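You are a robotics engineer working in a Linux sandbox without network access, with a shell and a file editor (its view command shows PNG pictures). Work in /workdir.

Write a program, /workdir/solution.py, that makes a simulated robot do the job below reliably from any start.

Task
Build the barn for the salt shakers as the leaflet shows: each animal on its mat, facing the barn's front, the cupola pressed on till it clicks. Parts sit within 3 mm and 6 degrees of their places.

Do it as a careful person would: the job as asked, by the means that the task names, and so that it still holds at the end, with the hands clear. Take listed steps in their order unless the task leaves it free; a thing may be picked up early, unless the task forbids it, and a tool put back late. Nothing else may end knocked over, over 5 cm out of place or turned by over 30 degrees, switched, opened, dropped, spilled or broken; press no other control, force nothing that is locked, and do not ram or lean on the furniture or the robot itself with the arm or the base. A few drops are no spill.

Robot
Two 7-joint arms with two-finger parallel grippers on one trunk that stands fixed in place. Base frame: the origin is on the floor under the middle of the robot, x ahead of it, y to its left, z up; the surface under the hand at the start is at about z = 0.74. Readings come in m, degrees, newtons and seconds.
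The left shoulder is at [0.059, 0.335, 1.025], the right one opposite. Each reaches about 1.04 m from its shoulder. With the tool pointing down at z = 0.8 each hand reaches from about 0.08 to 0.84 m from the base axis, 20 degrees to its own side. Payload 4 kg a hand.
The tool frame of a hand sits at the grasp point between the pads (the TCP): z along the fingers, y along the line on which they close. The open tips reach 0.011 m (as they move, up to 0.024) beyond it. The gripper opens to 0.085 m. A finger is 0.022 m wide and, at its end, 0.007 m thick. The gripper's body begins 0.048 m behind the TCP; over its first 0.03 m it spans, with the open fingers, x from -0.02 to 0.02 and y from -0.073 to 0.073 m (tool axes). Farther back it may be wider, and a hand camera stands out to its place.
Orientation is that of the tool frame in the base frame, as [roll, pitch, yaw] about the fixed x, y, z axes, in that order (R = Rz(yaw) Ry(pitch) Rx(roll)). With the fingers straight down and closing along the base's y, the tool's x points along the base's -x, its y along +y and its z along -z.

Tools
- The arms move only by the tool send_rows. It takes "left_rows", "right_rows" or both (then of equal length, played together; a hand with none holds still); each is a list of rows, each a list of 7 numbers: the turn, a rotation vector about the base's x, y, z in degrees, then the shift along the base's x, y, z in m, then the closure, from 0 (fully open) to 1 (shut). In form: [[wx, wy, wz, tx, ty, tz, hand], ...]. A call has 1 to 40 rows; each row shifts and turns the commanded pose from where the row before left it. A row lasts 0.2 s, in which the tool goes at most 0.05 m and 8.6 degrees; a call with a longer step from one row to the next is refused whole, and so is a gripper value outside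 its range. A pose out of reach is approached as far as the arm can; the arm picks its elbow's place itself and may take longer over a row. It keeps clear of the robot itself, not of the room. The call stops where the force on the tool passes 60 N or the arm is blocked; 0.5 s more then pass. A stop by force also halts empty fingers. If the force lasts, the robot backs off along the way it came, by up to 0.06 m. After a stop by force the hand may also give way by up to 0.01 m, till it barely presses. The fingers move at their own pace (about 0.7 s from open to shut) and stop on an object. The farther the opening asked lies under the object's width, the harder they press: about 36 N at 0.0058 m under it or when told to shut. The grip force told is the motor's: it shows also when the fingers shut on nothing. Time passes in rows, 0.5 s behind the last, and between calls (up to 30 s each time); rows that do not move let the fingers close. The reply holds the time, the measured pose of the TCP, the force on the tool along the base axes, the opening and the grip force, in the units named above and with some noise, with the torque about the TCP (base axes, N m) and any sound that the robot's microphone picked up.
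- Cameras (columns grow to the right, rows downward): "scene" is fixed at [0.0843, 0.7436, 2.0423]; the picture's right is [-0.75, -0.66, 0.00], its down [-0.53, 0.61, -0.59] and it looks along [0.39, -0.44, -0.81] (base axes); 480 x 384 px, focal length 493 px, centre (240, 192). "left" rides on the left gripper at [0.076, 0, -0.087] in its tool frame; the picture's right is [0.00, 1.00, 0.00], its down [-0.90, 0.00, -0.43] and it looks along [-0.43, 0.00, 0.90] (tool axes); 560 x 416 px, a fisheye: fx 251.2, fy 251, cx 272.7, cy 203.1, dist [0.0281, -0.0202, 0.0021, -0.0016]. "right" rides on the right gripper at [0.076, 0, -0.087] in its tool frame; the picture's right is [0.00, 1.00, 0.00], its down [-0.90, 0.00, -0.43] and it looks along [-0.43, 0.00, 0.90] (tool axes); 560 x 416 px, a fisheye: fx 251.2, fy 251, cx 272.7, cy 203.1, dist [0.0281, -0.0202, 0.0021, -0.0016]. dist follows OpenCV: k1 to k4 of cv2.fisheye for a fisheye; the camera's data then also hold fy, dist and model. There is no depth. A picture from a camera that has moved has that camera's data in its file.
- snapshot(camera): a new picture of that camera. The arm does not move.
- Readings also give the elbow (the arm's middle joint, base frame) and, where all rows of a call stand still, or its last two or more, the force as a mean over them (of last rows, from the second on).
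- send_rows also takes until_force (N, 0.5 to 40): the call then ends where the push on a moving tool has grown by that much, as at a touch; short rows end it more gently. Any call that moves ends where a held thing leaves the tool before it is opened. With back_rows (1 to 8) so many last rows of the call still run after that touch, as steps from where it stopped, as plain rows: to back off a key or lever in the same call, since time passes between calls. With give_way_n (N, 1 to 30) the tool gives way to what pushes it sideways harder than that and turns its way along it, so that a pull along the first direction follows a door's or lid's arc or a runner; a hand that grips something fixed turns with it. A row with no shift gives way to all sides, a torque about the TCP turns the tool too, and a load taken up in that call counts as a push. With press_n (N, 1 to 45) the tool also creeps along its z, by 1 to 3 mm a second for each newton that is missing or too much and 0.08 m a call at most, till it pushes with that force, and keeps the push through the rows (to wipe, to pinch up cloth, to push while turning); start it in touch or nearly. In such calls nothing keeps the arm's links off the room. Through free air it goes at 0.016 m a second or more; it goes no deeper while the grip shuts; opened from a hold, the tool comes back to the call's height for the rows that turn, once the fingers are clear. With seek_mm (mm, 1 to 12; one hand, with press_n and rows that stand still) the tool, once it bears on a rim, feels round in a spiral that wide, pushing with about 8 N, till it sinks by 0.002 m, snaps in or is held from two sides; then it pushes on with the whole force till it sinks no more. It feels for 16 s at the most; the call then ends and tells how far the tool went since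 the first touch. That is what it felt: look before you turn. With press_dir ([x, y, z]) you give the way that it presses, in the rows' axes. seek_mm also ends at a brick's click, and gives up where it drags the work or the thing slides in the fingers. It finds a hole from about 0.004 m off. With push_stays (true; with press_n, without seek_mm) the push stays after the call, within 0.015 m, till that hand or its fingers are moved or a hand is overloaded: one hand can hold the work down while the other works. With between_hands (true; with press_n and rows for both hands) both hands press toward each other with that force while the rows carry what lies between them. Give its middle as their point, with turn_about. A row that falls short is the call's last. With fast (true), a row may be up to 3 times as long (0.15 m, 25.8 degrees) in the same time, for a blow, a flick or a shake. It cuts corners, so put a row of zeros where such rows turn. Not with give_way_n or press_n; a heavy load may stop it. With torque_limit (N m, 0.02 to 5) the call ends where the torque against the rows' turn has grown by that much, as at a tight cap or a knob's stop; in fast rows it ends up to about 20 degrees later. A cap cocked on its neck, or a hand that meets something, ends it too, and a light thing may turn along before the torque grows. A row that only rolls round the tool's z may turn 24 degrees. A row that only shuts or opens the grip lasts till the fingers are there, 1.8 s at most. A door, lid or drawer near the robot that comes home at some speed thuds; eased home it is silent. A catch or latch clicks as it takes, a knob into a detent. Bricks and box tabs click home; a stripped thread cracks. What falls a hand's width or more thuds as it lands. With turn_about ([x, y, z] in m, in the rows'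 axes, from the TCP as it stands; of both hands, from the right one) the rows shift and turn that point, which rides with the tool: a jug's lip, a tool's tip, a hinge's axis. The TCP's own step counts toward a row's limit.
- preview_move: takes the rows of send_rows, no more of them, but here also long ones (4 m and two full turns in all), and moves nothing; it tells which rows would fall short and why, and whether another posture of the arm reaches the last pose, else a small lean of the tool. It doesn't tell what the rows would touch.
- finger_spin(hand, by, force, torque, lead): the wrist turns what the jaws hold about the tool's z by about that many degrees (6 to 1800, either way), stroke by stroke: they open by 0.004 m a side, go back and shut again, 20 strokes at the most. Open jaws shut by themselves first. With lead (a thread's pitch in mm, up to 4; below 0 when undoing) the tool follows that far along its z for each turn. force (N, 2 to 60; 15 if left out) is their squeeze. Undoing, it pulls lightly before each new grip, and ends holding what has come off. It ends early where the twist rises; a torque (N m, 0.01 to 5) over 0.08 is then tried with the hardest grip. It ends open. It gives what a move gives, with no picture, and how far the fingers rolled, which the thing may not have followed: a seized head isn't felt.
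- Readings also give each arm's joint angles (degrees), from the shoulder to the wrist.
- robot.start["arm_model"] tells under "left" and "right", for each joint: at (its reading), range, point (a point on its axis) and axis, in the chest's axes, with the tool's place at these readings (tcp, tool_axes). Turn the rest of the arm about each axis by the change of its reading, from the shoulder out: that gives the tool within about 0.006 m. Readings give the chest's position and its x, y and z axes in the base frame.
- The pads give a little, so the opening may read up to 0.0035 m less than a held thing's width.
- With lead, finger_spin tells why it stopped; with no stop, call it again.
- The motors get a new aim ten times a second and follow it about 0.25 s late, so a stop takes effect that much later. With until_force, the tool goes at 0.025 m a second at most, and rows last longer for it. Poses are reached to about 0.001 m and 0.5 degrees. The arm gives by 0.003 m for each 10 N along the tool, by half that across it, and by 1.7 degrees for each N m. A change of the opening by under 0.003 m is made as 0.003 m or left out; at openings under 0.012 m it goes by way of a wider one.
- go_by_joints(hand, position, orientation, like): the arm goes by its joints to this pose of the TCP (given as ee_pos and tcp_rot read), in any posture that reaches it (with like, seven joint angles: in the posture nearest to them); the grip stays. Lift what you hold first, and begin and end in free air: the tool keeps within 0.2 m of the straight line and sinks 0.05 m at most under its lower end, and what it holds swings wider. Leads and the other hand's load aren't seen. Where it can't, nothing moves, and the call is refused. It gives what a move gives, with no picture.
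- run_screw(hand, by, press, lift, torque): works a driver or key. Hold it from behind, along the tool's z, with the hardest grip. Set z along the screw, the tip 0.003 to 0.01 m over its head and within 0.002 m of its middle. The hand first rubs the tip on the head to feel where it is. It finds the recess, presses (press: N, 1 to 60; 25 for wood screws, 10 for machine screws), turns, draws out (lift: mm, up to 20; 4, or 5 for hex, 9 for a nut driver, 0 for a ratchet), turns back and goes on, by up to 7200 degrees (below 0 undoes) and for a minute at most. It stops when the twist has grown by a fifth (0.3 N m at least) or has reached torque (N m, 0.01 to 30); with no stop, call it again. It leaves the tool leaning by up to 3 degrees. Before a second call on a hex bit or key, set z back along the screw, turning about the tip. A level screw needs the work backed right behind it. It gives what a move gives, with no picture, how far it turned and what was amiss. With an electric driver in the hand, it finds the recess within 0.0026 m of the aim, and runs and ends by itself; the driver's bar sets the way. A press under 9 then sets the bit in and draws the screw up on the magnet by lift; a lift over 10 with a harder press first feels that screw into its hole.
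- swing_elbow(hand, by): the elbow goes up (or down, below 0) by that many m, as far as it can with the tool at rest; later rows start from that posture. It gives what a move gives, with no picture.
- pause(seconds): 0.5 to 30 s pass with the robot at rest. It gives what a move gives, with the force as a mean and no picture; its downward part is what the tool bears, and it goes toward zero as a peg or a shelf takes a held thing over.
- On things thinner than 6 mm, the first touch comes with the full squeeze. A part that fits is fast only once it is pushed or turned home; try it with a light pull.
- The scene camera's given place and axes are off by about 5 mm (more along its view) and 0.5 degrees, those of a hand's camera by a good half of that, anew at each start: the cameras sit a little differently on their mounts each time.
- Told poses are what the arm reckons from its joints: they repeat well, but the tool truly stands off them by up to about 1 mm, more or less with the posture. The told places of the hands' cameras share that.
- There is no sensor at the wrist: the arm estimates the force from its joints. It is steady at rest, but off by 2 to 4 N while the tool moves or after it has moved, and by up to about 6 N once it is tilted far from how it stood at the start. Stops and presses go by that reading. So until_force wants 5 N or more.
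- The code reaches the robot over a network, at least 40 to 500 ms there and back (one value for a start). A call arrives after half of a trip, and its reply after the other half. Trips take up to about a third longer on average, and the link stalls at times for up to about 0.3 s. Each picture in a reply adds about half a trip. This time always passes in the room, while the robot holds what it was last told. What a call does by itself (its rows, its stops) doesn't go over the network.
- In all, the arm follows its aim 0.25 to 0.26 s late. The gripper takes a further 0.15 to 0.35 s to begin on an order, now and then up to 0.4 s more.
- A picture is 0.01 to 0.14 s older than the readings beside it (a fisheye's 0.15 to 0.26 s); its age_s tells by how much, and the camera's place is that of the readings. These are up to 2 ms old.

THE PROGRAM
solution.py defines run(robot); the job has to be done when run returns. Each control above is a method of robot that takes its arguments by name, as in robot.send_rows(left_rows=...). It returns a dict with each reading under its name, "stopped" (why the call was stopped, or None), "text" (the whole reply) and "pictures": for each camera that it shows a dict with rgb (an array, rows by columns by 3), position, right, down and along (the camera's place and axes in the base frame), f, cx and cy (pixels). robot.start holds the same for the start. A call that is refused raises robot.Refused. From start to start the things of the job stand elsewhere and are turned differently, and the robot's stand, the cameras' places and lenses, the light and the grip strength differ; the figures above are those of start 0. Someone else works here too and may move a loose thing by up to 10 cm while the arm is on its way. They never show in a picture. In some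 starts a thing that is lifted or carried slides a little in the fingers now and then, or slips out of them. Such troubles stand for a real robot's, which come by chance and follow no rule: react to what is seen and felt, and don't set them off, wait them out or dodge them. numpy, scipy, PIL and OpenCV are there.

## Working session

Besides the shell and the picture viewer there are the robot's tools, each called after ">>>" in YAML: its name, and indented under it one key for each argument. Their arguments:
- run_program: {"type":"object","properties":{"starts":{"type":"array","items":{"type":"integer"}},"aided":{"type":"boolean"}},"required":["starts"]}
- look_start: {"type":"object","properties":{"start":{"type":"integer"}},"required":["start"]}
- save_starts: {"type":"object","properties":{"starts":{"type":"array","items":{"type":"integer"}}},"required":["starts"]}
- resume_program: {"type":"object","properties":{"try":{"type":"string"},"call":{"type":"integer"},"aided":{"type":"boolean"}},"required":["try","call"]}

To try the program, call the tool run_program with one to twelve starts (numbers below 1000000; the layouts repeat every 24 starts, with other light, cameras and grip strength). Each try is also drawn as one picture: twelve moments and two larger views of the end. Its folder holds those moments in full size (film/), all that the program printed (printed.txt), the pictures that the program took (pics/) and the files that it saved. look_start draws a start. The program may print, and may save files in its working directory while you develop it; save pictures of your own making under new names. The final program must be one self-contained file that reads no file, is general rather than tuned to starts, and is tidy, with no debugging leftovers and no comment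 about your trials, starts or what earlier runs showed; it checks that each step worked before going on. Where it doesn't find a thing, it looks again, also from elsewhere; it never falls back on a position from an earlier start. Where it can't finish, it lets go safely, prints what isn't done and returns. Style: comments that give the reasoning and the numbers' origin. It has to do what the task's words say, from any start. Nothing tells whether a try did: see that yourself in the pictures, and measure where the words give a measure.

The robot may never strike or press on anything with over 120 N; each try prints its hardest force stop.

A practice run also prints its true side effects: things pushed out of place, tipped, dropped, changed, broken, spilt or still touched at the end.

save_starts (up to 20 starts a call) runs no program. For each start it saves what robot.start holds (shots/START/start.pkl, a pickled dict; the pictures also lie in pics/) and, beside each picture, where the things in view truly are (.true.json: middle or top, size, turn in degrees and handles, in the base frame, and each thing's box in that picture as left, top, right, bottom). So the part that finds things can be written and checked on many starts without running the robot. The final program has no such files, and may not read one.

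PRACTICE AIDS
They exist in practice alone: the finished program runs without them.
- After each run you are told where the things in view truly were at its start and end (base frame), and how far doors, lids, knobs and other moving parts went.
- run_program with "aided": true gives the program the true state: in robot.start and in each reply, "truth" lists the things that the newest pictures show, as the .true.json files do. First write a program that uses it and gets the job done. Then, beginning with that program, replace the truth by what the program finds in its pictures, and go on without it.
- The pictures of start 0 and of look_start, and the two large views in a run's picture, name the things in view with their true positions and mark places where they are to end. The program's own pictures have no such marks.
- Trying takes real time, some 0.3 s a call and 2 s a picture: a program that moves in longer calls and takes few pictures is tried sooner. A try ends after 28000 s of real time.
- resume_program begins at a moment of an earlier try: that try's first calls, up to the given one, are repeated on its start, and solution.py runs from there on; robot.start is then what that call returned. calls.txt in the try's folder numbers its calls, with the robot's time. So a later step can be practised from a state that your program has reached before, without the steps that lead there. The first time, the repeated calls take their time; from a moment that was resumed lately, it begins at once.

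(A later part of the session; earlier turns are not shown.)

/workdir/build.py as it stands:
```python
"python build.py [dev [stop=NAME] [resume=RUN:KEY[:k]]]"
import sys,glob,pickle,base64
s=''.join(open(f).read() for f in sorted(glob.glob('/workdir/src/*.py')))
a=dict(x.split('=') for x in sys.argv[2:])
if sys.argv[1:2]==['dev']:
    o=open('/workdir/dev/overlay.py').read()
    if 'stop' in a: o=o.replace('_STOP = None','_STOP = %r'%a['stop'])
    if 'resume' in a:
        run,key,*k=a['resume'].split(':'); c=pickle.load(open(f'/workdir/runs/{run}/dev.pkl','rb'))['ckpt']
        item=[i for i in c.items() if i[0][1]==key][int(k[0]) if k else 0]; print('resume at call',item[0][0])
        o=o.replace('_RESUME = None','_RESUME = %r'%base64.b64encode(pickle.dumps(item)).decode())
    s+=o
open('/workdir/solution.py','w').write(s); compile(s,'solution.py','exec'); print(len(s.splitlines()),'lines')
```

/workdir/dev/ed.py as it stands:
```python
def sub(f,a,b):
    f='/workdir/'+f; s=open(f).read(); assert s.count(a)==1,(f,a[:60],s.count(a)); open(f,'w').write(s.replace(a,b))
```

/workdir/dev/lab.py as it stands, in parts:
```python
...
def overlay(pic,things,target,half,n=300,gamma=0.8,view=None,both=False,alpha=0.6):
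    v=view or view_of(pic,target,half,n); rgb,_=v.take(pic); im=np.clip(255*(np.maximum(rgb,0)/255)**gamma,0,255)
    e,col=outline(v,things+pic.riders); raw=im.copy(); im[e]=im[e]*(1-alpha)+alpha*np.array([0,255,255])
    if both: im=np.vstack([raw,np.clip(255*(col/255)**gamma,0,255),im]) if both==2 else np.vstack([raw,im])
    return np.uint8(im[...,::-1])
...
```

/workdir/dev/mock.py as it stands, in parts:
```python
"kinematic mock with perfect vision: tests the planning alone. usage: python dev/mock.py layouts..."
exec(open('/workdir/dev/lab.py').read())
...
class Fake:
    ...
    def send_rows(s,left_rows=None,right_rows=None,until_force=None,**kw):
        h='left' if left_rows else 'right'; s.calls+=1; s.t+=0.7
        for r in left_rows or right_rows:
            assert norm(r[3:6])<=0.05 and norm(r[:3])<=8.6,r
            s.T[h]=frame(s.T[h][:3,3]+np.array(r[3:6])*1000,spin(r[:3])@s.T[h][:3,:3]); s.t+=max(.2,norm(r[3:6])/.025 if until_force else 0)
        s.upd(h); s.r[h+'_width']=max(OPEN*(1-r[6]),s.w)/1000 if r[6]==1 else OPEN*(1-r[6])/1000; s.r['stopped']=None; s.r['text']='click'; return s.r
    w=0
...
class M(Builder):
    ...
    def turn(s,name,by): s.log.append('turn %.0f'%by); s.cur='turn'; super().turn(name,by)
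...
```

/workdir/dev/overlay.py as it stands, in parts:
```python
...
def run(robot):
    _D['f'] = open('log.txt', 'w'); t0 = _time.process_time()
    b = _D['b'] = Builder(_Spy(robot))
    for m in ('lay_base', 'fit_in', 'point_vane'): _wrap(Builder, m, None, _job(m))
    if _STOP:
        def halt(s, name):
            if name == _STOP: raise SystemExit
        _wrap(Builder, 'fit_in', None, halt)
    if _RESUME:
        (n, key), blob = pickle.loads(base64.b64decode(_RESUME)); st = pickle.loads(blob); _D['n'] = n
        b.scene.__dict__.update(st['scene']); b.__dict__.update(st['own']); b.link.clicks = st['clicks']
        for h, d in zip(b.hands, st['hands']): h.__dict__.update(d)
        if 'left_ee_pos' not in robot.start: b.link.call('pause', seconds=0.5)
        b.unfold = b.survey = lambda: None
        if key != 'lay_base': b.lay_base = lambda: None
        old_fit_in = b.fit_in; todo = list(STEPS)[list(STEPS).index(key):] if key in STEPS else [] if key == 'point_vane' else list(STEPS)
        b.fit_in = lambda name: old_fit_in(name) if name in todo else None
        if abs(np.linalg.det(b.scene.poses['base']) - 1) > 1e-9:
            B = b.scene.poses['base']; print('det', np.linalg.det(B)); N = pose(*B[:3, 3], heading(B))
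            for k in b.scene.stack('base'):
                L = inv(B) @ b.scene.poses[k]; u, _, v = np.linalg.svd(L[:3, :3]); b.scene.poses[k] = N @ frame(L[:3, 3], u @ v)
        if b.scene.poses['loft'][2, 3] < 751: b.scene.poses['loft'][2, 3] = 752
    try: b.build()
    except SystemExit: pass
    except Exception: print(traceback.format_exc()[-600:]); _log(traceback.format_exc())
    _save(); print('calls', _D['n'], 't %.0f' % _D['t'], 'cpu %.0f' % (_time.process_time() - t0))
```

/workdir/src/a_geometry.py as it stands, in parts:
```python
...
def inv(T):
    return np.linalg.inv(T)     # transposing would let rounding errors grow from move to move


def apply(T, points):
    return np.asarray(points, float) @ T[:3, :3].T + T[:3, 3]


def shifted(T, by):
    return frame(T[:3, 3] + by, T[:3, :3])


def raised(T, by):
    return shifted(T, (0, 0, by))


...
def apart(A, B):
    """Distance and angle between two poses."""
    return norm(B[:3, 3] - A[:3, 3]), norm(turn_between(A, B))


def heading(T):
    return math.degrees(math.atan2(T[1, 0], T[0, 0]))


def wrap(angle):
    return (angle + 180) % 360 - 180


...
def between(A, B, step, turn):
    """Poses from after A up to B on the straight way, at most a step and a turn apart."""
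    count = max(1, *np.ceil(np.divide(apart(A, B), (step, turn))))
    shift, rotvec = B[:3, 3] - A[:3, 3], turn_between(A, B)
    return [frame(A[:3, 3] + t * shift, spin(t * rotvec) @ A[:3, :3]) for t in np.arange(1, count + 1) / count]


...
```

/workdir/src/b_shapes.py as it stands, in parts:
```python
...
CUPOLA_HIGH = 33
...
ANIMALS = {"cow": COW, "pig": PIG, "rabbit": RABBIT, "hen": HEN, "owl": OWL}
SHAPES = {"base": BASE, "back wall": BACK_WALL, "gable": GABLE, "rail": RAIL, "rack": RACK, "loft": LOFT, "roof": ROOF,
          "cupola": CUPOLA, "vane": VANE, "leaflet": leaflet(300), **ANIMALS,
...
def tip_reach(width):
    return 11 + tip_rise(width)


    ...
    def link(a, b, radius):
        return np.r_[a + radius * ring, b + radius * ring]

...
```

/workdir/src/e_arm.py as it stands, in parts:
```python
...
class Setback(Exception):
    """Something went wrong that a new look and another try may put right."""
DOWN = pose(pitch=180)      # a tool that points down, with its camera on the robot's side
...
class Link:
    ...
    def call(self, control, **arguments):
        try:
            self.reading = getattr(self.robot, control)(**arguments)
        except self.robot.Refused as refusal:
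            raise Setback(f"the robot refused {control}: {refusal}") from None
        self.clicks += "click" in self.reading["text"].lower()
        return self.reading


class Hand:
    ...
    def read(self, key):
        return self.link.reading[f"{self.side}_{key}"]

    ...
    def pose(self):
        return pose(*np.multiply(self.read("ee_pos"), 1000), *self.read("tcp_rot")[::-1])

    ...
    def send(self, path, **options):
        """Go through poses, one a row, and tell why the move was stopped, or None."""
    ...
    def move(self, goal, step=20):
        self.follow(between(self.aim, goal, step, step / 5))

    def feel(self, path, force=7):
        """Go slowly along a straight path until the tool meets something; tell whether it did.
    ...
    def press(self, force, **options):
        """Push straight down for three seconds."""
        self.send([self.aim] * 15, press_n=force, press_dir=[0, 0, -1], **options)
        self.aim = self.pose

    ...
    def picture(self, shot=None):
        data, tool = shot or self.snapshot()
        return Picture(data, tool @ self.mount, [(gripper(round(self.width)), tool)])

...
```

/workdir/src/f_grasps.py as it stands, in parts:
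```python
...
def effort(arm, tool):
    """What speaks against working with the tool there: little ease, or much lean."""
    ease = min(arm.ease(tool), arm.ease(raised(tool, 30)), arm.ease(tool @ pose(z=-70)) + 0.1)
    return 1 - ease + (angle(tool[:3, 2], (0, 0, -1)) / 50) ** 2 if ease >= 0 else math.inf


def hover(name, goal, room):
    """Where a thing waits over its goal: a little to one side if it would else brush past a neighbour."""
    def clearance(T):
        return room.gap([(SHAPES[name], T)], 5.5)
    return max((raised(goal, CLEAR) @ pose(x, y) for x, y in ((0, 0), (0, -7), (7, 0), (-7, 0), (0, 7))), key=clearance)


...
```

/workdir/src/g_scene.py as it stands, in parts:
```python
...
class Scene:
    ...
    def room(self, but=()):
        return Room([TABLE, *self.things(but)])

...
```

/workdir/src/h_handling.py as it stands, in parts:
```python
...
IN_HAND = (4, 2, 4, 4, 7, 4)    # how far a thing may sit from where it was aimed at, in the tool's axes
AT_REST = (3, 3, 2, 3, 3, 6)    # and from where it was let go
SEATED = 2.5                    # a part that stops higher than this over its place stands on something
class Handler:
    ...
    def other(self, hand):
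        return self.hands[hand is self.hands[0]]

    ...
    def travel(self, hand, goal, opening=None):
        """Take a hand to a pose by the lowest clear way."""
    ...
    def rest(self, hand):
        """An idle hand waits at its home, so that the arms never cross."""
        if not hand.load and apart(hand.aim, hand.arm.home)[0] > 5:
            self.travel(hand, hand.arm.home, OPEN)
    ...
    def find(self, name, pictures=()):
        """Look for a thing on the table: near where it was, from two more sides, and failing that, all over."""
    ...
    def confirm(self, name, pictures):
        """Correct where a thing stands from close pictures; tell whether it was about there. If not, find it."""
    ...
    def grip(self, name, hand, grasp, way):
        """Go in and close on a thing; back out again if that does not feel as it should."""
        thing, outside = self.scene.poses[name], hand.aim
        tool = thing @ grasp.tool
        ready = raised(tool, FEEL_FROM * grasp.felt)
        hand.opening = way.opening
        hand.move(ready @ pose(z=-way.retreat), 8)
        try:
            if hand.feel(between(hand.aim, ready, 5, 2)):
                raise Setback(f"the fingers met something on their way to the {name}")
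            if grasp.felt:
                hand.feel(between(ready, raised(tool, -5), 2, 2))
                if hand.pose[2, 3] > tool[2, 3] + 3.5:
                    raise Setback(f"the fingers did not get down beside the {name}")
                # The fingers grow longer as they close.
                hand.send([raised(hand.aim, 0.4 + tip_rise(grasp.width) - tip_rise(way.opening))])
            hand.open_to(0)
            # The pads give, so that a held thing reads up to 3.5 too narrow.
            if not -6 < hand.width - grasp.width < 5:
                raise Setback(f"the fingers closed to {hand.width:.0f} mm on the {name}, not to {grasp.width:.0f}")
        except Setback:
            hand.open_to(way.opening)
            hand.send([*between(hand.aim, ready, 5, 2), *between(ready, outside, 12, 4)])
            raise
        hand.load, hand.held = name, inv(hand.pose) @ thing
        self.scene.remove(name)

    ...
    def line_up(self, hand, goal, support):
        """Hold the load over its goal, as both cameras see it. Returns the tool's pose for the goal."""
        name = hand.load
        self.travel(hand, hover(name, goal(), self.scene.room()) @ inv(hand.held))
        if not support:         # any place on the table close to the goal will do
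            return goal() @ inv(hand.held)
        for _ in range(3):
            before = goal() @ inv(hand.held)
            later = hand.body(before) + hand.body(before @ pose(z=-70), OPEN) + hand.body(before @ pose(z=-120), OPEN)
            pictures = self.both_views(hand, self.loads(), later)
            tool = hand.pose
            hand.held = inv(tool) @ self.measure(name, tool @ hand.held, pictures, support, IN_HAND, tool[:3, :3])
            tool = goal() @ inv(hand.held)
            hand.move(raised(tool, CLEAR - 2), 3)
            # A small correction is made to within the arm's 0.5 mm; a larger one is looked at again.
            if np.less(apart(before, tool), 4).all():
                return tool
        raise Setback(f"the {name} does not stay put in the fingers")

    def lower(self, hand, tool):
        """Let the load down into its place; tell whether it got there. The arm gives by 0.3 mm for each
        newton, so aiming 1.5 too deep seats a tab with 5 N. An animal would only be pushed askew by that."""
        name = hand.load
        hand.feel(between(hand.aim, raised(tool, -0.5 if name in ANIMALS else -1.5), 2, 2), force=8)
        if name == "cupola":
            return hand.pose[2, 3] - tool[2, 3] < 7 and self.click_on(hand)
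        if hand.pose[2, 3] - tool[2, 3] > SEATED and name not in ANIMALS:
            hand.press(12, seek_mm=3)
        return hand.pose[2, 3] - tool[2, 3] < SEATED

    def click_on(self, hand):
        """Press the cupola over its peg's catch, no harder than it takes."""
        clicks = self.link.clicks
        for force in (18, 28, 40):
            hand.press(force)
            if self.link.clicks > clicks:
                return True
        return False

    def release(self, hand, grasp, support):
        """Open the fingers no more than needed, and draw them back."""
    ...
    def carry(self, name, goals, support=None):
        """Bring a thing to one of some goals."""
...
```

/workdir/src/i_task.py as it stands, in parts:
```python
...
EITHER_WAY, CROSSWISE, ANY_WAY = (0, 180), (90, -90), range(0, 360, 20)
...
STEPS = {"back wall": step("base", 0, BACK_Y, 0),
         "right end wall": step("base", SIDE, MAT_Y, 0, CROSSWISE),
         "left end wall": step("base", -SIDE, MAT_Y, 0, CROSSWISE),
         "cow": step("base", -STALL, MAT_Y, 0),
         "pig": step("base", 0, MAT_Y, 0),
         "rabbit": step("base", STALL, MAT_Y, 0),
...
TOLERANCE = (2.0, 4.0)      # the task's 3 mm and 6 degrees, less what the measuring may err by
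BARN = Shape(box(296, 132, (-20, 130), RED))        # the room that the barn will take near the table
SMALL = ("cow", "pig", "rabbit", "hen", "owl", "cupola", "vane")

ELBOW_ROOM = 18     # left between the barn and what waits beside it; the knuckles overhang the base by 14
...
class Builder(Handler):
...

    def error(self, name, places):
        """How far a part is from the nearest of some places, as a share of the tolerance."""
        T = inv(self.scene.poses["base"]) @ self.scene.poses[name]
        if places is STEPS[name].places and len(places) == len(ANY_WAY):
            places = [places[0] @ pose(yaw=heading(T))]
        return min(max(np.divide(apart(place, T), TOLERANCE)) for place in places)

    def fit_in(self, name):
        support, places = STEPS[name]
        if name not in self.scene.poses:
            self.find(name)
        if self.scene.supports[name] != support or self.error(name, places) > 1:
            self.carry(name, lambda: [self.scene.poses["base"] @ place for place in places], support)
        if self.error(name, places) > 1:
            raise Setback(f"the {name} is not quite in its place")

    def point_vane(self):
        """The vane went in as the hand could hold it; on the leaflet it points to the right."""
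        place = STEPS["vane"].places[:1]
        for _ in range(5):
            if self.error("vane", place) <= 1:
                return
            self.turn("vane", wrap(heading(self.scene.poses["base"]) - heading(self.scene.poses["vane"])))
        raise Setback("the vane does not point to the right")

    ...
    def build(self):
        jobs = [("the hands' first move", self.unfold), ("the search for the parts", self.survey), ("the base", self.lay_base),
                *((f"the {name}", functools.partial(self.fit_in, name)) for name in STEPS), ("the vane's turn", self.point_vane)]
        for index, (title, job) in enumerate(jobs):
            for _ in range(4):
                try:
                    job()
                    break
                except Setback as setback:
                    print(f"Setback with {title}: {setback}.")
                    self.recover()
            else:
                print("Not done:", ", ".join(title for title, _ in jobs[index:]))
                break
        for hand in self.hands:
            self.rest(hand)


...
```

View /workdir/v/a.png

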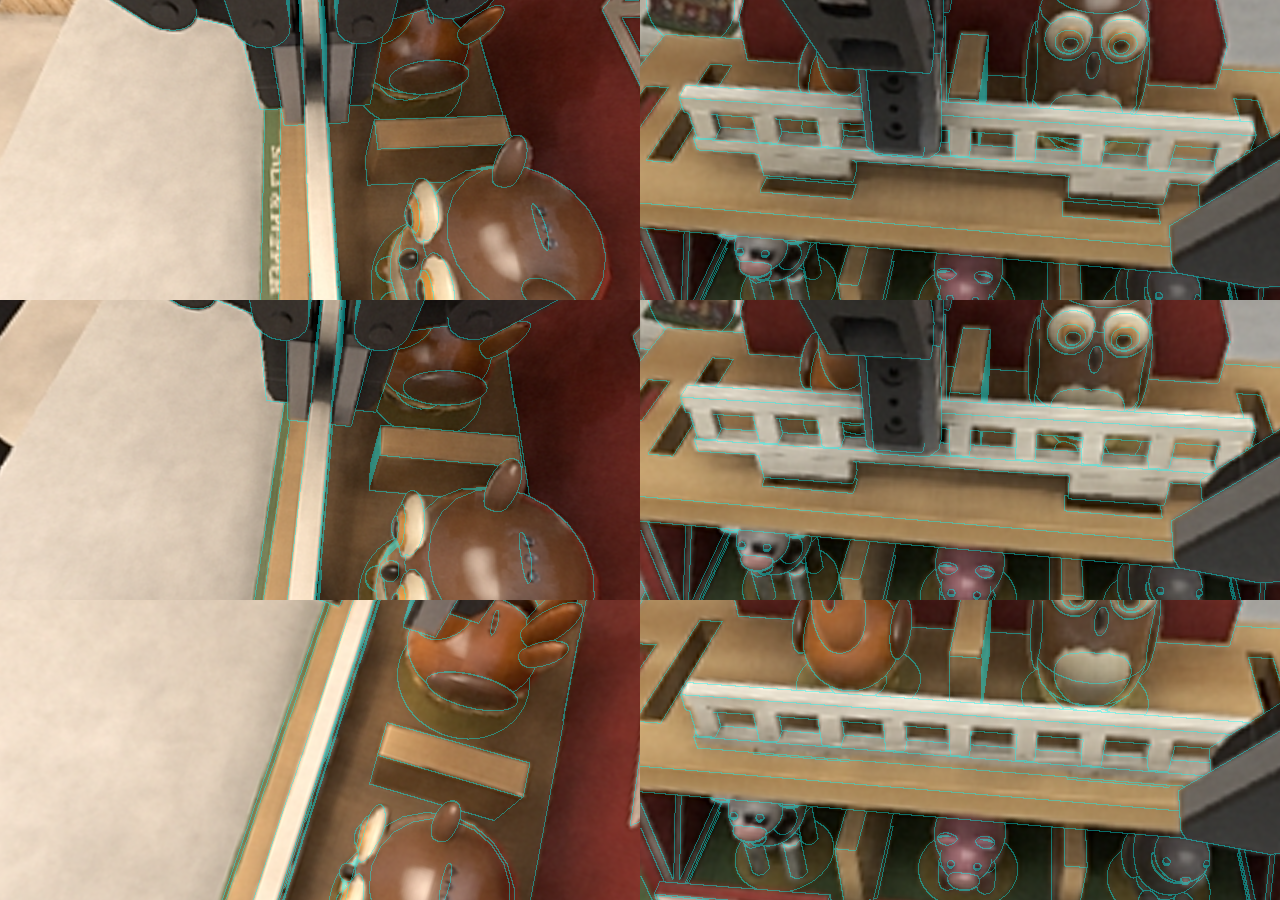

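```bash
cd /workdir; python - <<'E'
exec(open('dev/ed.py').read())
sub('src/h_handling.py','''        if name == "cupola":
            return hand.pose[2, 3] - tool[2, 3] < 7 and self.click_on(hand)
''','')
sub('src/h_handling.py','''    def click_on(self, hand):
        """Press the cupola over its peg's catch, no harder than it takes."""
        clicks = self.link.clicks
        for force in (18, 28, 40):
            hand.press(force)
            if self.link.clicks > clicks:
                return True
        return False

''','')
sub('src/h_handling.py','''AT_REST = ''','''IN_FLAT_GRIP = (4, 1, 4, 0, 7, 0)       # flat faces can only slide along the pads
AT_REST = ''')
sub('src/h_handling.py','''        name = hand.load
        self.travel(hand, hover(name, goal(), self.scene.room()) @ inv(hand.held))
''','''        name = hand.load
        freedom = IN_FLAT_GRIP if name not in SMALL and hand.width < 35 else IN_HAND
        self.travel(hand, hover(name, goal(), self.scene.room()) @ inv(hand.held))
''')
sub('src/h_handling.py','pictures, support, IN_HAND, tool[:3, :3])','pictures, support, freedom, tool[:3, :3])')
sub('src/h_handling.py','''        hand.load, hand.held = name, inv(hand.pose) @ thing
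''','''        hand.load, hand.held = name, inv(shifted(grasp.tool, thing[:3, :3].T @ (hand.pose - tool)[:3, 3]))
''')
sub('src/i_task.py','SMALL = ("cow", "pig", "rabbit", "hen", "owl", "cupola", "vane")\n','')
sub('src/b_shapes.py','SHAPES = {','SMALL = (*ANIMALS, "cupola", "vane")\nSHAPES = {')
sub('src/e_arm.py','''        self.clicks += "click" in self.reading["text"].lower()
''','''        self.clicks += any(line.startswith("heard") and ("snap" in line or "click" in line)
                           for line in self.reading["text"].splitlines())
''')
sub('src/i_task.py','''    def point_vane(self):''','''    def click_on(self):
        """Press the cupola over its peg's catch. That takes some 20 N, at which it
        would slide in a grip, so the shut fingertips push on its top."""
        def tool(yaw):
            return pose(*apply(self.scene.poses["cupola"], (0, 0, CUPOLA_HIGH + tip_reach(0))), yaw) @ DOWN
        hand, yaw = min(itertools.product(self.hands, range(0, 360, 30)), key=lambda option:
                        effort(option[0].arm, tool(option[1])) + apart(option[0].aim, tool(option[1]))[1] / 500)
        self.rest(self.other(hand))
        self.travel(hand, raised(tool(yaw), 25), 0)
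        if not self.confirm("cupola", [self.picture(hand)]):
            raise Setback("the barn has been moved")
        clicks = self.link.clicks
        hand.move(raised(tool(yaw), 10), 5)
        hand.feel(between(hand.aim, raised(tool(yaw), -3), 2, 2))
        for force in (30, 38, 45):
            hand.press(force)
            if self.link.clicks > clicks:
                break
        else:
            print("The cupola was pressed on with 45 N, but no click was heard.")
        hand.move(raised(tool(yaw), 25), 5)

    def point_vane(self):''')
sub('src/i_task.py','''        for index, (title, job) in enumerate(jobs):''','''        jobs.insert(-2, ("the cupola's click", self.click_on))
        for index, (title, job) in enumerate(jobs):''')
sub('dev/overlay.py',"('lay_base', 'fit_in', 'point_vane')","('lay_base', 'fit_in', 'point_vane', 'click_on')")
sub('dev/overlay.py',"else [] if key == 'point_vane' else list(STEPS)","else [] if key == 'point_vane' else ['vane'] if key == 'click_on' else list(STEPS)\n        if key in ('vane', 'point_vane'): b.click_on = lambda: None")
sub('dev/mock.py',"s.r['text']='click'","s.r['text']='heard: snap'")
E
python dev/mock.py 15; python build.py dev resume=011_start15:loft
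```

```text
15 OK base [560. -45. 760. -84.] moves 21 oneview 0 sim 937s calls 296 pics 102 cpu 21s [(2.8, 'vane')]
resume at call 258
1937 lines
```

>>> resume_program:
  try: "011_start15"
  call: 258
  aided: true

```text
start 15: the program ran to its end; ended at 1127 s after 177 calls; force stops 0; side effects: none; picture: runs/015_start15/film.png
truly, at the start (base frame, m): barn base middle [0.56, -0.045, 0.75], turned -84.0 degrees; back wall middle [0.662, 0.27, 0.796], turned -96.0 degrees; end wall middle [0.568, 0.335, 0.8], turned -96.0 degrees; end wall middle [0.557, 0.225, 0.8], turned -96.0 degrees; stall divider middle [0.519, 0.34, 0.776], turned -96.0 degrees; stall divider middle [0.507, 0.231, 0.776], turned -96.0 degrees; stall gate middle [0.473, 0.388, 0.765], turned -96.0 degrees; stall gate middle [0.463, 0.291, 0.765], turned -96.0 degrees; stall gate middle [0.453, 0.193, 0.765], turned -96.0 degrees; barn gable middle [0.612, 0.275, 0.805], turned -96.0 degrees; loft rail middle [0.413, 0.296, 0.762], turned -96.0 degrees; loft floor middle [0.49, -0.392, 0.76], turned 87.0 degrees; barn roof middle [0.707, -0.353, 0.819], turned 77.0 degrees; weather vane middle [0.712, -0.127, 0.745], turned -17.0 degrees; farm cow shaker middle [0.38, -0.107, 0.77], turned 61.0 degrees; farm pig shaker middle [0.445, 0.085, 0.759], turned 6.0 degrees
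truly, at the end (base frame, m): barn base middle [0.56, -0.045, 0.75], turned -84.0 degrees; back wall middle [0.606, -0.041, 0.8], turned -84.0 degrees; end wall middle [0.553, 0.08, 0.804], turned 6.0 degrees; end wall middle [0.579, -0.168, 0.804], turned 6.0 degrees; stall divider middle [0.56, -0.003, 0.78], turned -174.0 degrees; stall divider middle [0.57, -0.086, 0.78], turned -173.0 degrees; stall gate middle [0.513, 0.034, 0.769], turned -84.0 degrees; stall gate middle [0.521, -0.049, 0.769], turned -84.0 degrees; stall gate middle [0.53, -0.131, 0.769], turned -84.0 degrees; barn gable middle [0.604, -0.04, 0.911], turned -84.0 degrees; loft rail middle [0.528, -0.048, 0.868], turned -84.0 degrees; loft floor middle [0.566, -0.044, 0.87], turned 96.0 degrees; barn roof middle [0.566, -0.044, 0.931], turned 96.0 degrees; weather vane middle [0.718, -0.129, 0.745], turned 6.0 degrees; farm cow shaker middle [0.551, 0.037, 0.79], turned -84.0 degrees; farm rabbit shaker middle [0.573, -0.129, 0.796], turned -81.0 degrees
det 0.9999922731007627
Setback with the cupola's click: the right hand stays 22 mm and 1 degrees off its aim.
The cupola was pressed on with 45 N, but no click was heard.
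Setback with the cupola's click: the right hand stays 26 mm and 1 degrees off its aim.
The cupola was pressed on with 45 N, but no click was heard.
Setback with the cupola's click: the right hand stays 26 mm and 1 degrees off its aim.
The cupola was pressed on with 45 N, but no click was heard.
Setback with the cupola's click: the right hand stays 26 mm and 1 degrees off its aim.
Not done: the cupola's click, the vane, the vane's turn
calls 435 t 1127 cpu 20
```

```bash
cd /workdir; grep -v "   \. " runs/015_start15/log.txt | cut -c1-150 | grep -E "rail|roof|cupola|lower" | tail -13; grep -A18 "===== click" runs/015_start15/log.txt | cut -c1-330 | head -24
```

```text
 361  945.3 measure rail views [360, 359] p0.85 shift [ 0.1  0.1 -0.4 -1.3 -0.1 -0.1] rel [ 0.1 -0.4 -0.9 -1.4  0.2 -0.4]
 361  945.3 ===== roof
 365  957.4 refit roof True p0.92 moved [ 0.5 -0.8  0.   0. ] at [ 707.  -352.8  750.    77.4]
 365  957.4 GRIP roof right tip [ -0.   -1.8 126.2] w 32 lean 15 open 52 margin 8.0
 374  983.5 measure roof views [374, 373] p0.86 shift [ 0.3  1.3 -1.4  0.5 -0.   0. ] rel [  0.1   0.1  15.7   0.    0.8 179.4]
 377  990.2 lower True above -1.2
 382  998.6 measure roof views [381, 380] p0.89 shift [-0.   0.1 -0.2  0.3 -0.1  0.2] rel [  -0.4   -0.2   -1.4   -0.1   -0.4 -179.9]
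 382  998.6 ===== cupola
 384 1003.8 refit cupola True p0.92 moved [ 0.2 -0.5  0.   0.2] at [ 366.2 -432.5  740.  -119.4]
 384 1003.8 GRIP cupola right tip [-2.2 -1.3 13.3] w 32 lean 15 open 52 margin 8.0
 393 1026.6 measure cupola views [393, 392] p0.87 shift [ 0.7  0.1 -0.1 -0.9  0.8  0.9] rel [  -1.1   -0.8   16.6    0.2    1.2 -118.9]
 396 1033.3 lower True above 0.9
 401 1042.8 measure cupola views [400, 399] p0.86 shift [-0.3 -0.7 -0.2 -1.6  1.1  0.2] rel [  -0.8    1.4    0.7    0.1    2.1 -119.9]
 401 1042.8 ===== click_on
 402 1045.3    . r 7  [ 564.3  -45.6 1084.5] F [-0.1 -0.5  0.8] w0.0 q [ 24  41 -14  42   9  99 -34] 
 403 1045.3 refit base True p0.81 moved [-0.2  0.5  0.   0.1] at [560.  -45.2 760.  -83.9]
 404 1047.7    . r 7  [ 564.2  -45.1 1069.1] F [-1.2  0.2 -1.2] w0.0 q [ 24  40 -14  45   9  96 -34] 
 405 1050.0    . r 8 {'until_force': 7} [ 564.2  -44.7 1059.8] F [ 1.  -0.8  0.9] w0.0 q [ 24  40 -14  47   9  94 -34] stopped in row 8 (right hand): the force on the tool changed by as much as was asked; the commanded pose now lies on the row's line, as far along as the tool got
 406 1053.6    . r 15 {'press_n': 30} [ 564.4  -43.9 1058.7] F [-2.1 -1.  29.9] w0.0 q [ 24  39 -14  49   9  92 -34] heard: snap
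 407 1056.1    . r 9  [ 564.6  -45.  1062.7] F [ 0.4  1.5 -1.1] w0.0 q [ 24  41 -14  44   9  96 -34] 
 407 1056.1 !! click_on the right hand stays 22 mm and 1 degrees off its aim
 407 1056.1 ===== click_on
 408 1059.0    . r 11  [ 564.   -45.1 1085.6] F [-0.5 -0.1  0.4] w0.0 q [ 25  40 -14  42   9  99 -34] 
 409 1059.0 refit base True p0.81 moved [-0.2  0.5  0.  -0.1] at [560.5 -45.  760.  -83.9]
 410 1061.4    . r 7  [ 565.1  -45.  1069.6] F [ 0.3 -0.2 -0.5] w0.0 q [ 24  40 -14  45   9  96 -34] 
 411 1063.6    . r 8 {'until_force': 7} [ 564.9  -44.6 1058.9] F [0.9 0.6 2.2] w0.0 q [ 24  40 -14  47   9  93 -34] 
 412 1067.3    . r 15 {'press_n': 30} [ 564.7  -43.9 1058.5] F [ 0.6 -0.8 28.8] w0.0 q [ 24  39 -14  49   9  91 -34] 
 413 1070.9    . r 15 {'press_n': 38} [ 565.1  -43.9 1058.4] F [-1.  -0.5 38. ] w0.0 q [ 24  39 -14  50   9  91 -34] 
 414 1074.5    . r 15 {'press_n': 45} [ 564.9  -43.2 1058.4] F [-2.7 -1.7 45.1] w0.0 q [ 24  38 -14  50   9  90 -34] 
 415 1077.0    . r 9  [ 565.4  -45.2 1058.7] F [ 2.5  0.9 12.2] w0.0 q [ 24  41 -13  45   8  96 -34] 
 415 1077.0 !! click_on the right hand stays 26 mm and 1 degrees off its aim
 415 1077.0 ===== click_on
 416 1079.4    . r 9  [ 564.1  -45.  1076.5] F [ 0.6  1.9 -0.8] w0.0 q [ 25  41 -13  42   9  98 -33] 
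 417 1080.9    . r 4  [ 564.9  -44.9 1085.3] F [1.2 1.  0.4] w0.0 q [ 25  41 -13  41   8  99 -34] 
 418 1080.9 refit base True p0.81 moved [-0.1  0.4  0.  -0.2] at [560.9 -44.8 760.  -84.1]
 419 1083.3    . r 7  [ 564.9  -44.6 1070.6] F [ 0.2 -0.2 -0.8] w0.0 q [ 24  40 -13  44   8  96 -34] 
 420 1085.6    . r 8 {'until_force': 7} [ 565.1  -44.4 1058.6] F [-0.1 -1.1  5.1] w0.0 q [ 24  40 -13  47   8  94 -34] 
```

```bash
cd /workdir; python - <<'E'
exec(open('dev/ed.py').read())
sub('src/i_task.py','''        hand.move(raised(tool(yaw), 25), 5)
''','''        # The push leaves the commanded pose up to 30 under the tool.
        hand.send(between(hand.aim, raised(hand.aim, 50), 5, 2))
        hand.aim = hand.pose
''')
sub('src/i_task.py','''    def error(self, name, places):
        """How far a part is from the nearest of some places, as a share of the tolerance."""
        T = inv(self.scene.poses["base"]) @ self.scene.poses[name]
        if places is STEPS[name].places and len(places) == len(ANY_WAY):
            places = [places[0] @ pose(yaw=heading(T))]
        return min(max(np.divide(apart(place, T), TOLERANCE)) for place in places)

    def fit_in(self, name):
        support, places = STEPS[name]
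        if name not in self.scene.poses:
            self.find(name)
        if self.scene.supports[name] != support or self.error(name, places) > 1:
            self.carry(name, lambda: [self.scene.poses["base"] @ place for place in places], support)
        if self.error(name, places) > 1:
            raise Setback(f"the {name} is not quite in its place")

    def point_vane(self):
        """The vane went in as the hand could hold it; on the leaflet it points to the right."""
        place = STEPS["vane"].places[:1]
        for _ in range(5):
            if self.error("vane", place) <= 1:
                return
            self.turn("vane", wrap(heading(self.scene.poses["base"]) - heading(self.scene.poses["vane"])))
''','''''' if 0 else '''    def seat(self, name):
        """The part's place that is nearest to where it is."""
        T, places = self.scene.poses[name], [self.scene.poses["base"] @ place for place in STEPS[name].places]
        if len(places) == len(ANY_WAY):
            return pose(*places[0][:3, 3], heading(T))
        return min(places, key=lambda place: apart(place, T)[1])

    def in_place(self, name):
        return self.scene.supports[name] == STEPS[name].support and np.less(apart(self.seat(name), self.scene.poses[name]), TOLERANCE).all()

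    def fit_in(self, name):
        support, places = STEPS[name]
        if name not in self.scene.poses:
            self.find(name)
        if not self.in_place(name):
            self.carry(name, lambda: [self.scene.poses["base"] @ place for place in places], support)
        if not self.in_place(name):
            raise Setback(f"the {name} is not quite in its place")
        # Tabs and pegs hold a part more exactly than it can be measured, and an animal stands level.
        T, seat = self.scene.poses[name], self.seat(name)
        self.scene.move(name, pose(*T[:2, 3], seat[2, 3], heading(T)) if name in ANIMALS else seat)

    def point_vane(self):
        """The vane went in as the hand could hold it; on the leaflet it points to the right."""
        for _ in range(5):
            off = wrap(heading(self.scene.poses["base"]) - heading(self.scene.poses["vane"]))
            if abs(off) < TOLERANCE[1] and self.in_place("vane"):
                return
            self.turn("vane", off)
''')
E
python dev/mock.py 15; python build.py dev resume=011_start15:loft
```

```text
15 OK base [560. -45. 760. -84.] moves 21 oneview 0 sim 936s calls 296 pics 102 cpu 21s [(2.8, 'vane')]
resume at call 258
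1939 linesTraceback (most recent call last):
  File "<stdin>", line 7, in <module>
  File "<string>", line 2, in sub
AssertionError: ('/workdir/src/i_task.py', '    def error(self, name, places):\n        """How far a part', 0)
```

>>> resume_program:
  try: "011_start15"
  call: 258
  aided: true

```text
start 15: the program ran to its end; ended at 1085 s after 159 calls; force stops 0; side effects: none; picture: runs/016_start15/film.png
truly, at the start (base frame, m): barn base middle [0.56, -0.045, 0.75], turned -84.0 degrees; back wall middle [0.662, 0.27, 0.796], turned -96.0 degrees; end wall middle [0.568, 0.335, 0.8], turned -96.0 degrees; end wall middle [0.557, 0.225, 0.8], turned -96.0 degrees; stall divider middle [0.519, 0.34, 0.776], turned -96.0 degrees; stall divider middle [0.507, 0.231, 0.776], turned -96.0 degrees; stall gate middle [0.473, 0.388, 0.765], turned -96.0 degrees; stall gate middle [0.463, 0.291, 0.765], turned -96.0 degrees; stall gate middle [0.453, 0.193, 0.765], turned -96.0 degrees; barn gable middle [0.612, 0.275, 0.805], turned -96.0 degrees; loft rail middle [0.413, 0.296, 0.762], turned -96.0 degrees; loft floor middle [0.49, -0.392, 0.76], turned 87.0 degrees; barn roof middle [0.707, -0.353, 0.819], turned 77.0 degrees; weather vane middle [0.712, -0.127, 0.745], turned -17.0 degrees; farm cow shaker middle [0.38, -0.107, 0.77], turned 61.0 degrees; farm pig shaker middle [0.445, 0.085, 0.759], turned 6.0 degrees
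truly, at the end (base frame, m): barn base middle [0.56, -0.045, 0.75], turned -84.0 degrees; back wall middle [0.606, -0.041, 0.8], turned -84.0 degrees; end wall middle [0.552, 0.079, 0.804], turned 6.0 degrees; end wall middle [0.578, -0.169, 0.804], turned 6.0 degrees; stall divider middle [0.56, -0.003, 0.78], turned -174.0 degrees; stall gate middle [0.513, 0.034, 0.769], turned -84.0 degrees; stall gate middle [0.521, -0.049, 0.769], turned -84.0 degrees; barn gable middle [0.603, -0.04, 0.911], turned -84.0 degrees; loft rail middle [0.528, -0.048, 0.868], turned -84.0 degrees; loft floor middle [0.565, -0.044, 0.87], turned 96.0 degrees; barn roof middle [0.566, -0.045, 0.931], turned 96.0 degrees; weather vane middle [0.816, -0.087, 0.753], turned 150.0 degrees; farm pig shaker middle [0.561, -0.046, 0.779], turned -84.0 degrees; cupola middle [0.566, -0.045, 1.019], turned -59.0 degrees; parts holder middle [0.538, 0.283, 0.748], turned -96.0 degrees
det 0.9999922731007627
Setback with the vane: the right hand was stopped: stopped in row 29 (right hand): the held thing left the tool; the commanded pose is now the measured one.
e 1008, in follow
    raise Setback(f"the {self.side} hand was stopped: {stopped}")
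<run_path>.Setback: the right hand was stopped: stopped in row 29 (right hand): the held thing left the tool; the commanded pose is now the measured one

During handling of the above exception, another exception occurred:

Traceback (most recent call last):
  File "solution.py", line 1936, in run
    try: b.build()
         ~~~~~~~^^
  File "solution.py", line 1830, in build
    self.recover()
    ~~~~~~~~~~~~^^
  File "solution.py", line 1817, in recover
    raise RuntimeError("holding")
RuntimeError: holding

calls 417 t 1085 cpu 19
```

```bash
cd /workdir; grep -A22 "===== click" runs/016_start15/log.txt | cut -c1-190 | grep -v "^ *File\|Traceback" | head -22; grep -A12 "GRIP vane" runs/011_start15/log.txt | cut -c1-160|head -13
```

```text
 402 1047.3 ===== click_on
 403 1049.9    . r 7  [ 565.6  -45.4 1085.5] F [0.7 0.  1.5] w0.0 q [ 20  42 -26  42  17  99 -68] 
 404 1049.9 refit base True p0.83 moved [ 0.   0.8  0.  -0.2] at [560.4 -45.2 760.  -84. ]
 405 1052.4    . r 7  [ 566.6  -45.4 1070.2] F [0.8 1.3 0. ] w0.0 q [ 20  41 -26  45  17  96 -68] 
 406 1054.6    . r 8 {'until_force': 7} [ 566.6  -45.  1059.9] F [ 0.8 -0.4  3.2] w0.0 q [ 20  41 -25  47  17  94 -68] 
 407 1058.2    . r 15 {'press_n': 30} [ 567.1  -44.1 1058.3] F [-1.7 -1.3 28.9] w0.0 q [ 19  40 -25  49  16  92 -68] heard: snap
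 408 1060.9    . r 10  [ 566.6  -45.9 1086.2] F [ 0.7 -0.2 -0.9] w0.0 q [ 21  41 -24  41  16  99 -67] 
 408 1060.9 ===== vane
 409 1066.6    . r 24  [ 723.9 -187.2  826.7] F [ 5.1 -0.6  0.2] w59.2 q [-11  70 -26  42 -12  75 -79] 
 410 1066.6 refit vane True p0.87 moved [ 0.3 -0.1 -0.6  0.1] at [ 717.3 -120.6  745.6    5.9]
 410 1066.6 GRIP vane right tip [ 0.   1.1 13.9] w 52.2 lean 36 open 59 margin 8.0
 411 1068.3    . r 4  [ 723.5 -186.7  826.2] F [ 3.1 -0.5  1.5] w59.2 q [-11  70 -26  43 -12  74 -79] 
 412 1071.9    . r 15 {'until_force': 7} [ 719.7 -145.4  768.8] F [ 2.1 -1.2  0.5] w59.2 q [ -8  73 -26  46 -12  66 -79] 
 413 1074.2    . r 8 {'until_force': 7} [ 719.9 -145.3  762. ] F [ 4.5 -0.6  2.2] w59.5 q [ -8  74 -25  46 -12  66 -79] stopped in row 8 (right hand): the force on the tool changed by as muc
 414 1075.0    . r 1  [ 719.8 -145.5  762.7] F [ 5.8 -1.3  1.8] w59.2 q [ -8  74 -25  46 -12  66 -79] 
 415 1076.7    . r 1  [ 719.8 -145.3  763.8] F [ 5.2 -1.3  1.8] w52.0 q [ -8  74 -25  46 -12  66 -78] 
 416 1078.2    . r 4  [ 719.8 -145.4  779.3] F [4.2 0.1 1.6] w52.0 q [ -8  72 -25  46 -13  67 -79] 
 417 1084.6    . r 40  [ 692.3 -130.6 1105.3] F [ 3.8 -0.4  2.4] w39.2 q [ -8  51 -31  34 -14  90 -69] heard: thud | stopped in row 29 (right hand): the held thing left the tool; the command
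 417 1084.6 !! travel the right hand was stopped: stopped in row 29 (right hand): the held thing left the tool; the commanded pose is now the measured one
 417 1084.6 !! place the right hand was stopped: stopped in row 29 (right hand): the held thing left the tool; the commanded pose is now the measured one
 417 1084.6 !! fit_in the right hand was stopped: stopped in row 29 (right hand): the held thing left the tool; the commanded pose is now the measured one
  22   85.8 GRIP vane right tip [ 0.  -2.4 21. ] w 52.2 lean 0 open 59 margin 8.0
  23   87.5    . r 4  [ 709.1 -138.2  838.6] F [-0.8  1.5 -0.2] w59.2 q [  27   64   36   42  -32   80 -110] 
  24   91.2    . r 15 {'until_force': 7} [ 708.4 -138.3  767.8] F [-0.8  0.7 -0.2] w59.2 q [  28   68   34   46  -34   73 -108] 
  25   93.5    . r 8 {'until_force': 7} [ 709.7 -138.1  758.8] F [-1.7 -1.   5. ] w59.5 q [  27   69   34   46  -34   72 -108] 
  26   94.3    . r 1  [ 709.4 -138.1  758.9] F [0.4 0.2 2.3] w59.2 q [  28   69   34   47  -34   72 -108] 
  27   96.3    . r 1  [ 709.7 -137.8  760.8] F [ 0.2 -1.1  5.3] w52.0 q [  28   69   34   47  -34   72 -108] 
  28   97.8    . r 4  [ 708.8 -138.   773.3] F [ 0.2 -0.4 -0.5] w52.0 q [  28   68   34   47  -33   72 -108] 
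  29  100.4    . r 10  [ 720.  -140.5  797.8] F [-0.3  0.6 -0.2] w52.0 q [ 25  67  31  41 -29  76 -89] 
  30  102.2    . r 6 {'until_force': 7} [ 720.  -140.7  775.5] F [-0.3  1.2  0.1] w52.0 q [ 25  69  30  42 -29  74 -89] 
  31  104.9    . r 10 {'until_force': 8} [ 719.3 -140.8  760.5] F [-0.6 -0.3  4.5] w52.0 q [ 25  70  30  43 -29  73 -88] 
  31  104.9 lower above -0.3
  32  106.1    . r 1  [ 719.3 -140.8  758.6] F [-0.2 -0.3  0.8] w59.5 q [ 25  70  30  43 -29  72 -88] 
  33  109.2    . r 12  [ 719.2 -141.   836.3] F [ 0.3  0.1 -0.1] w59.5 q [ 24  65  30  39 -28  81 -90] 
```

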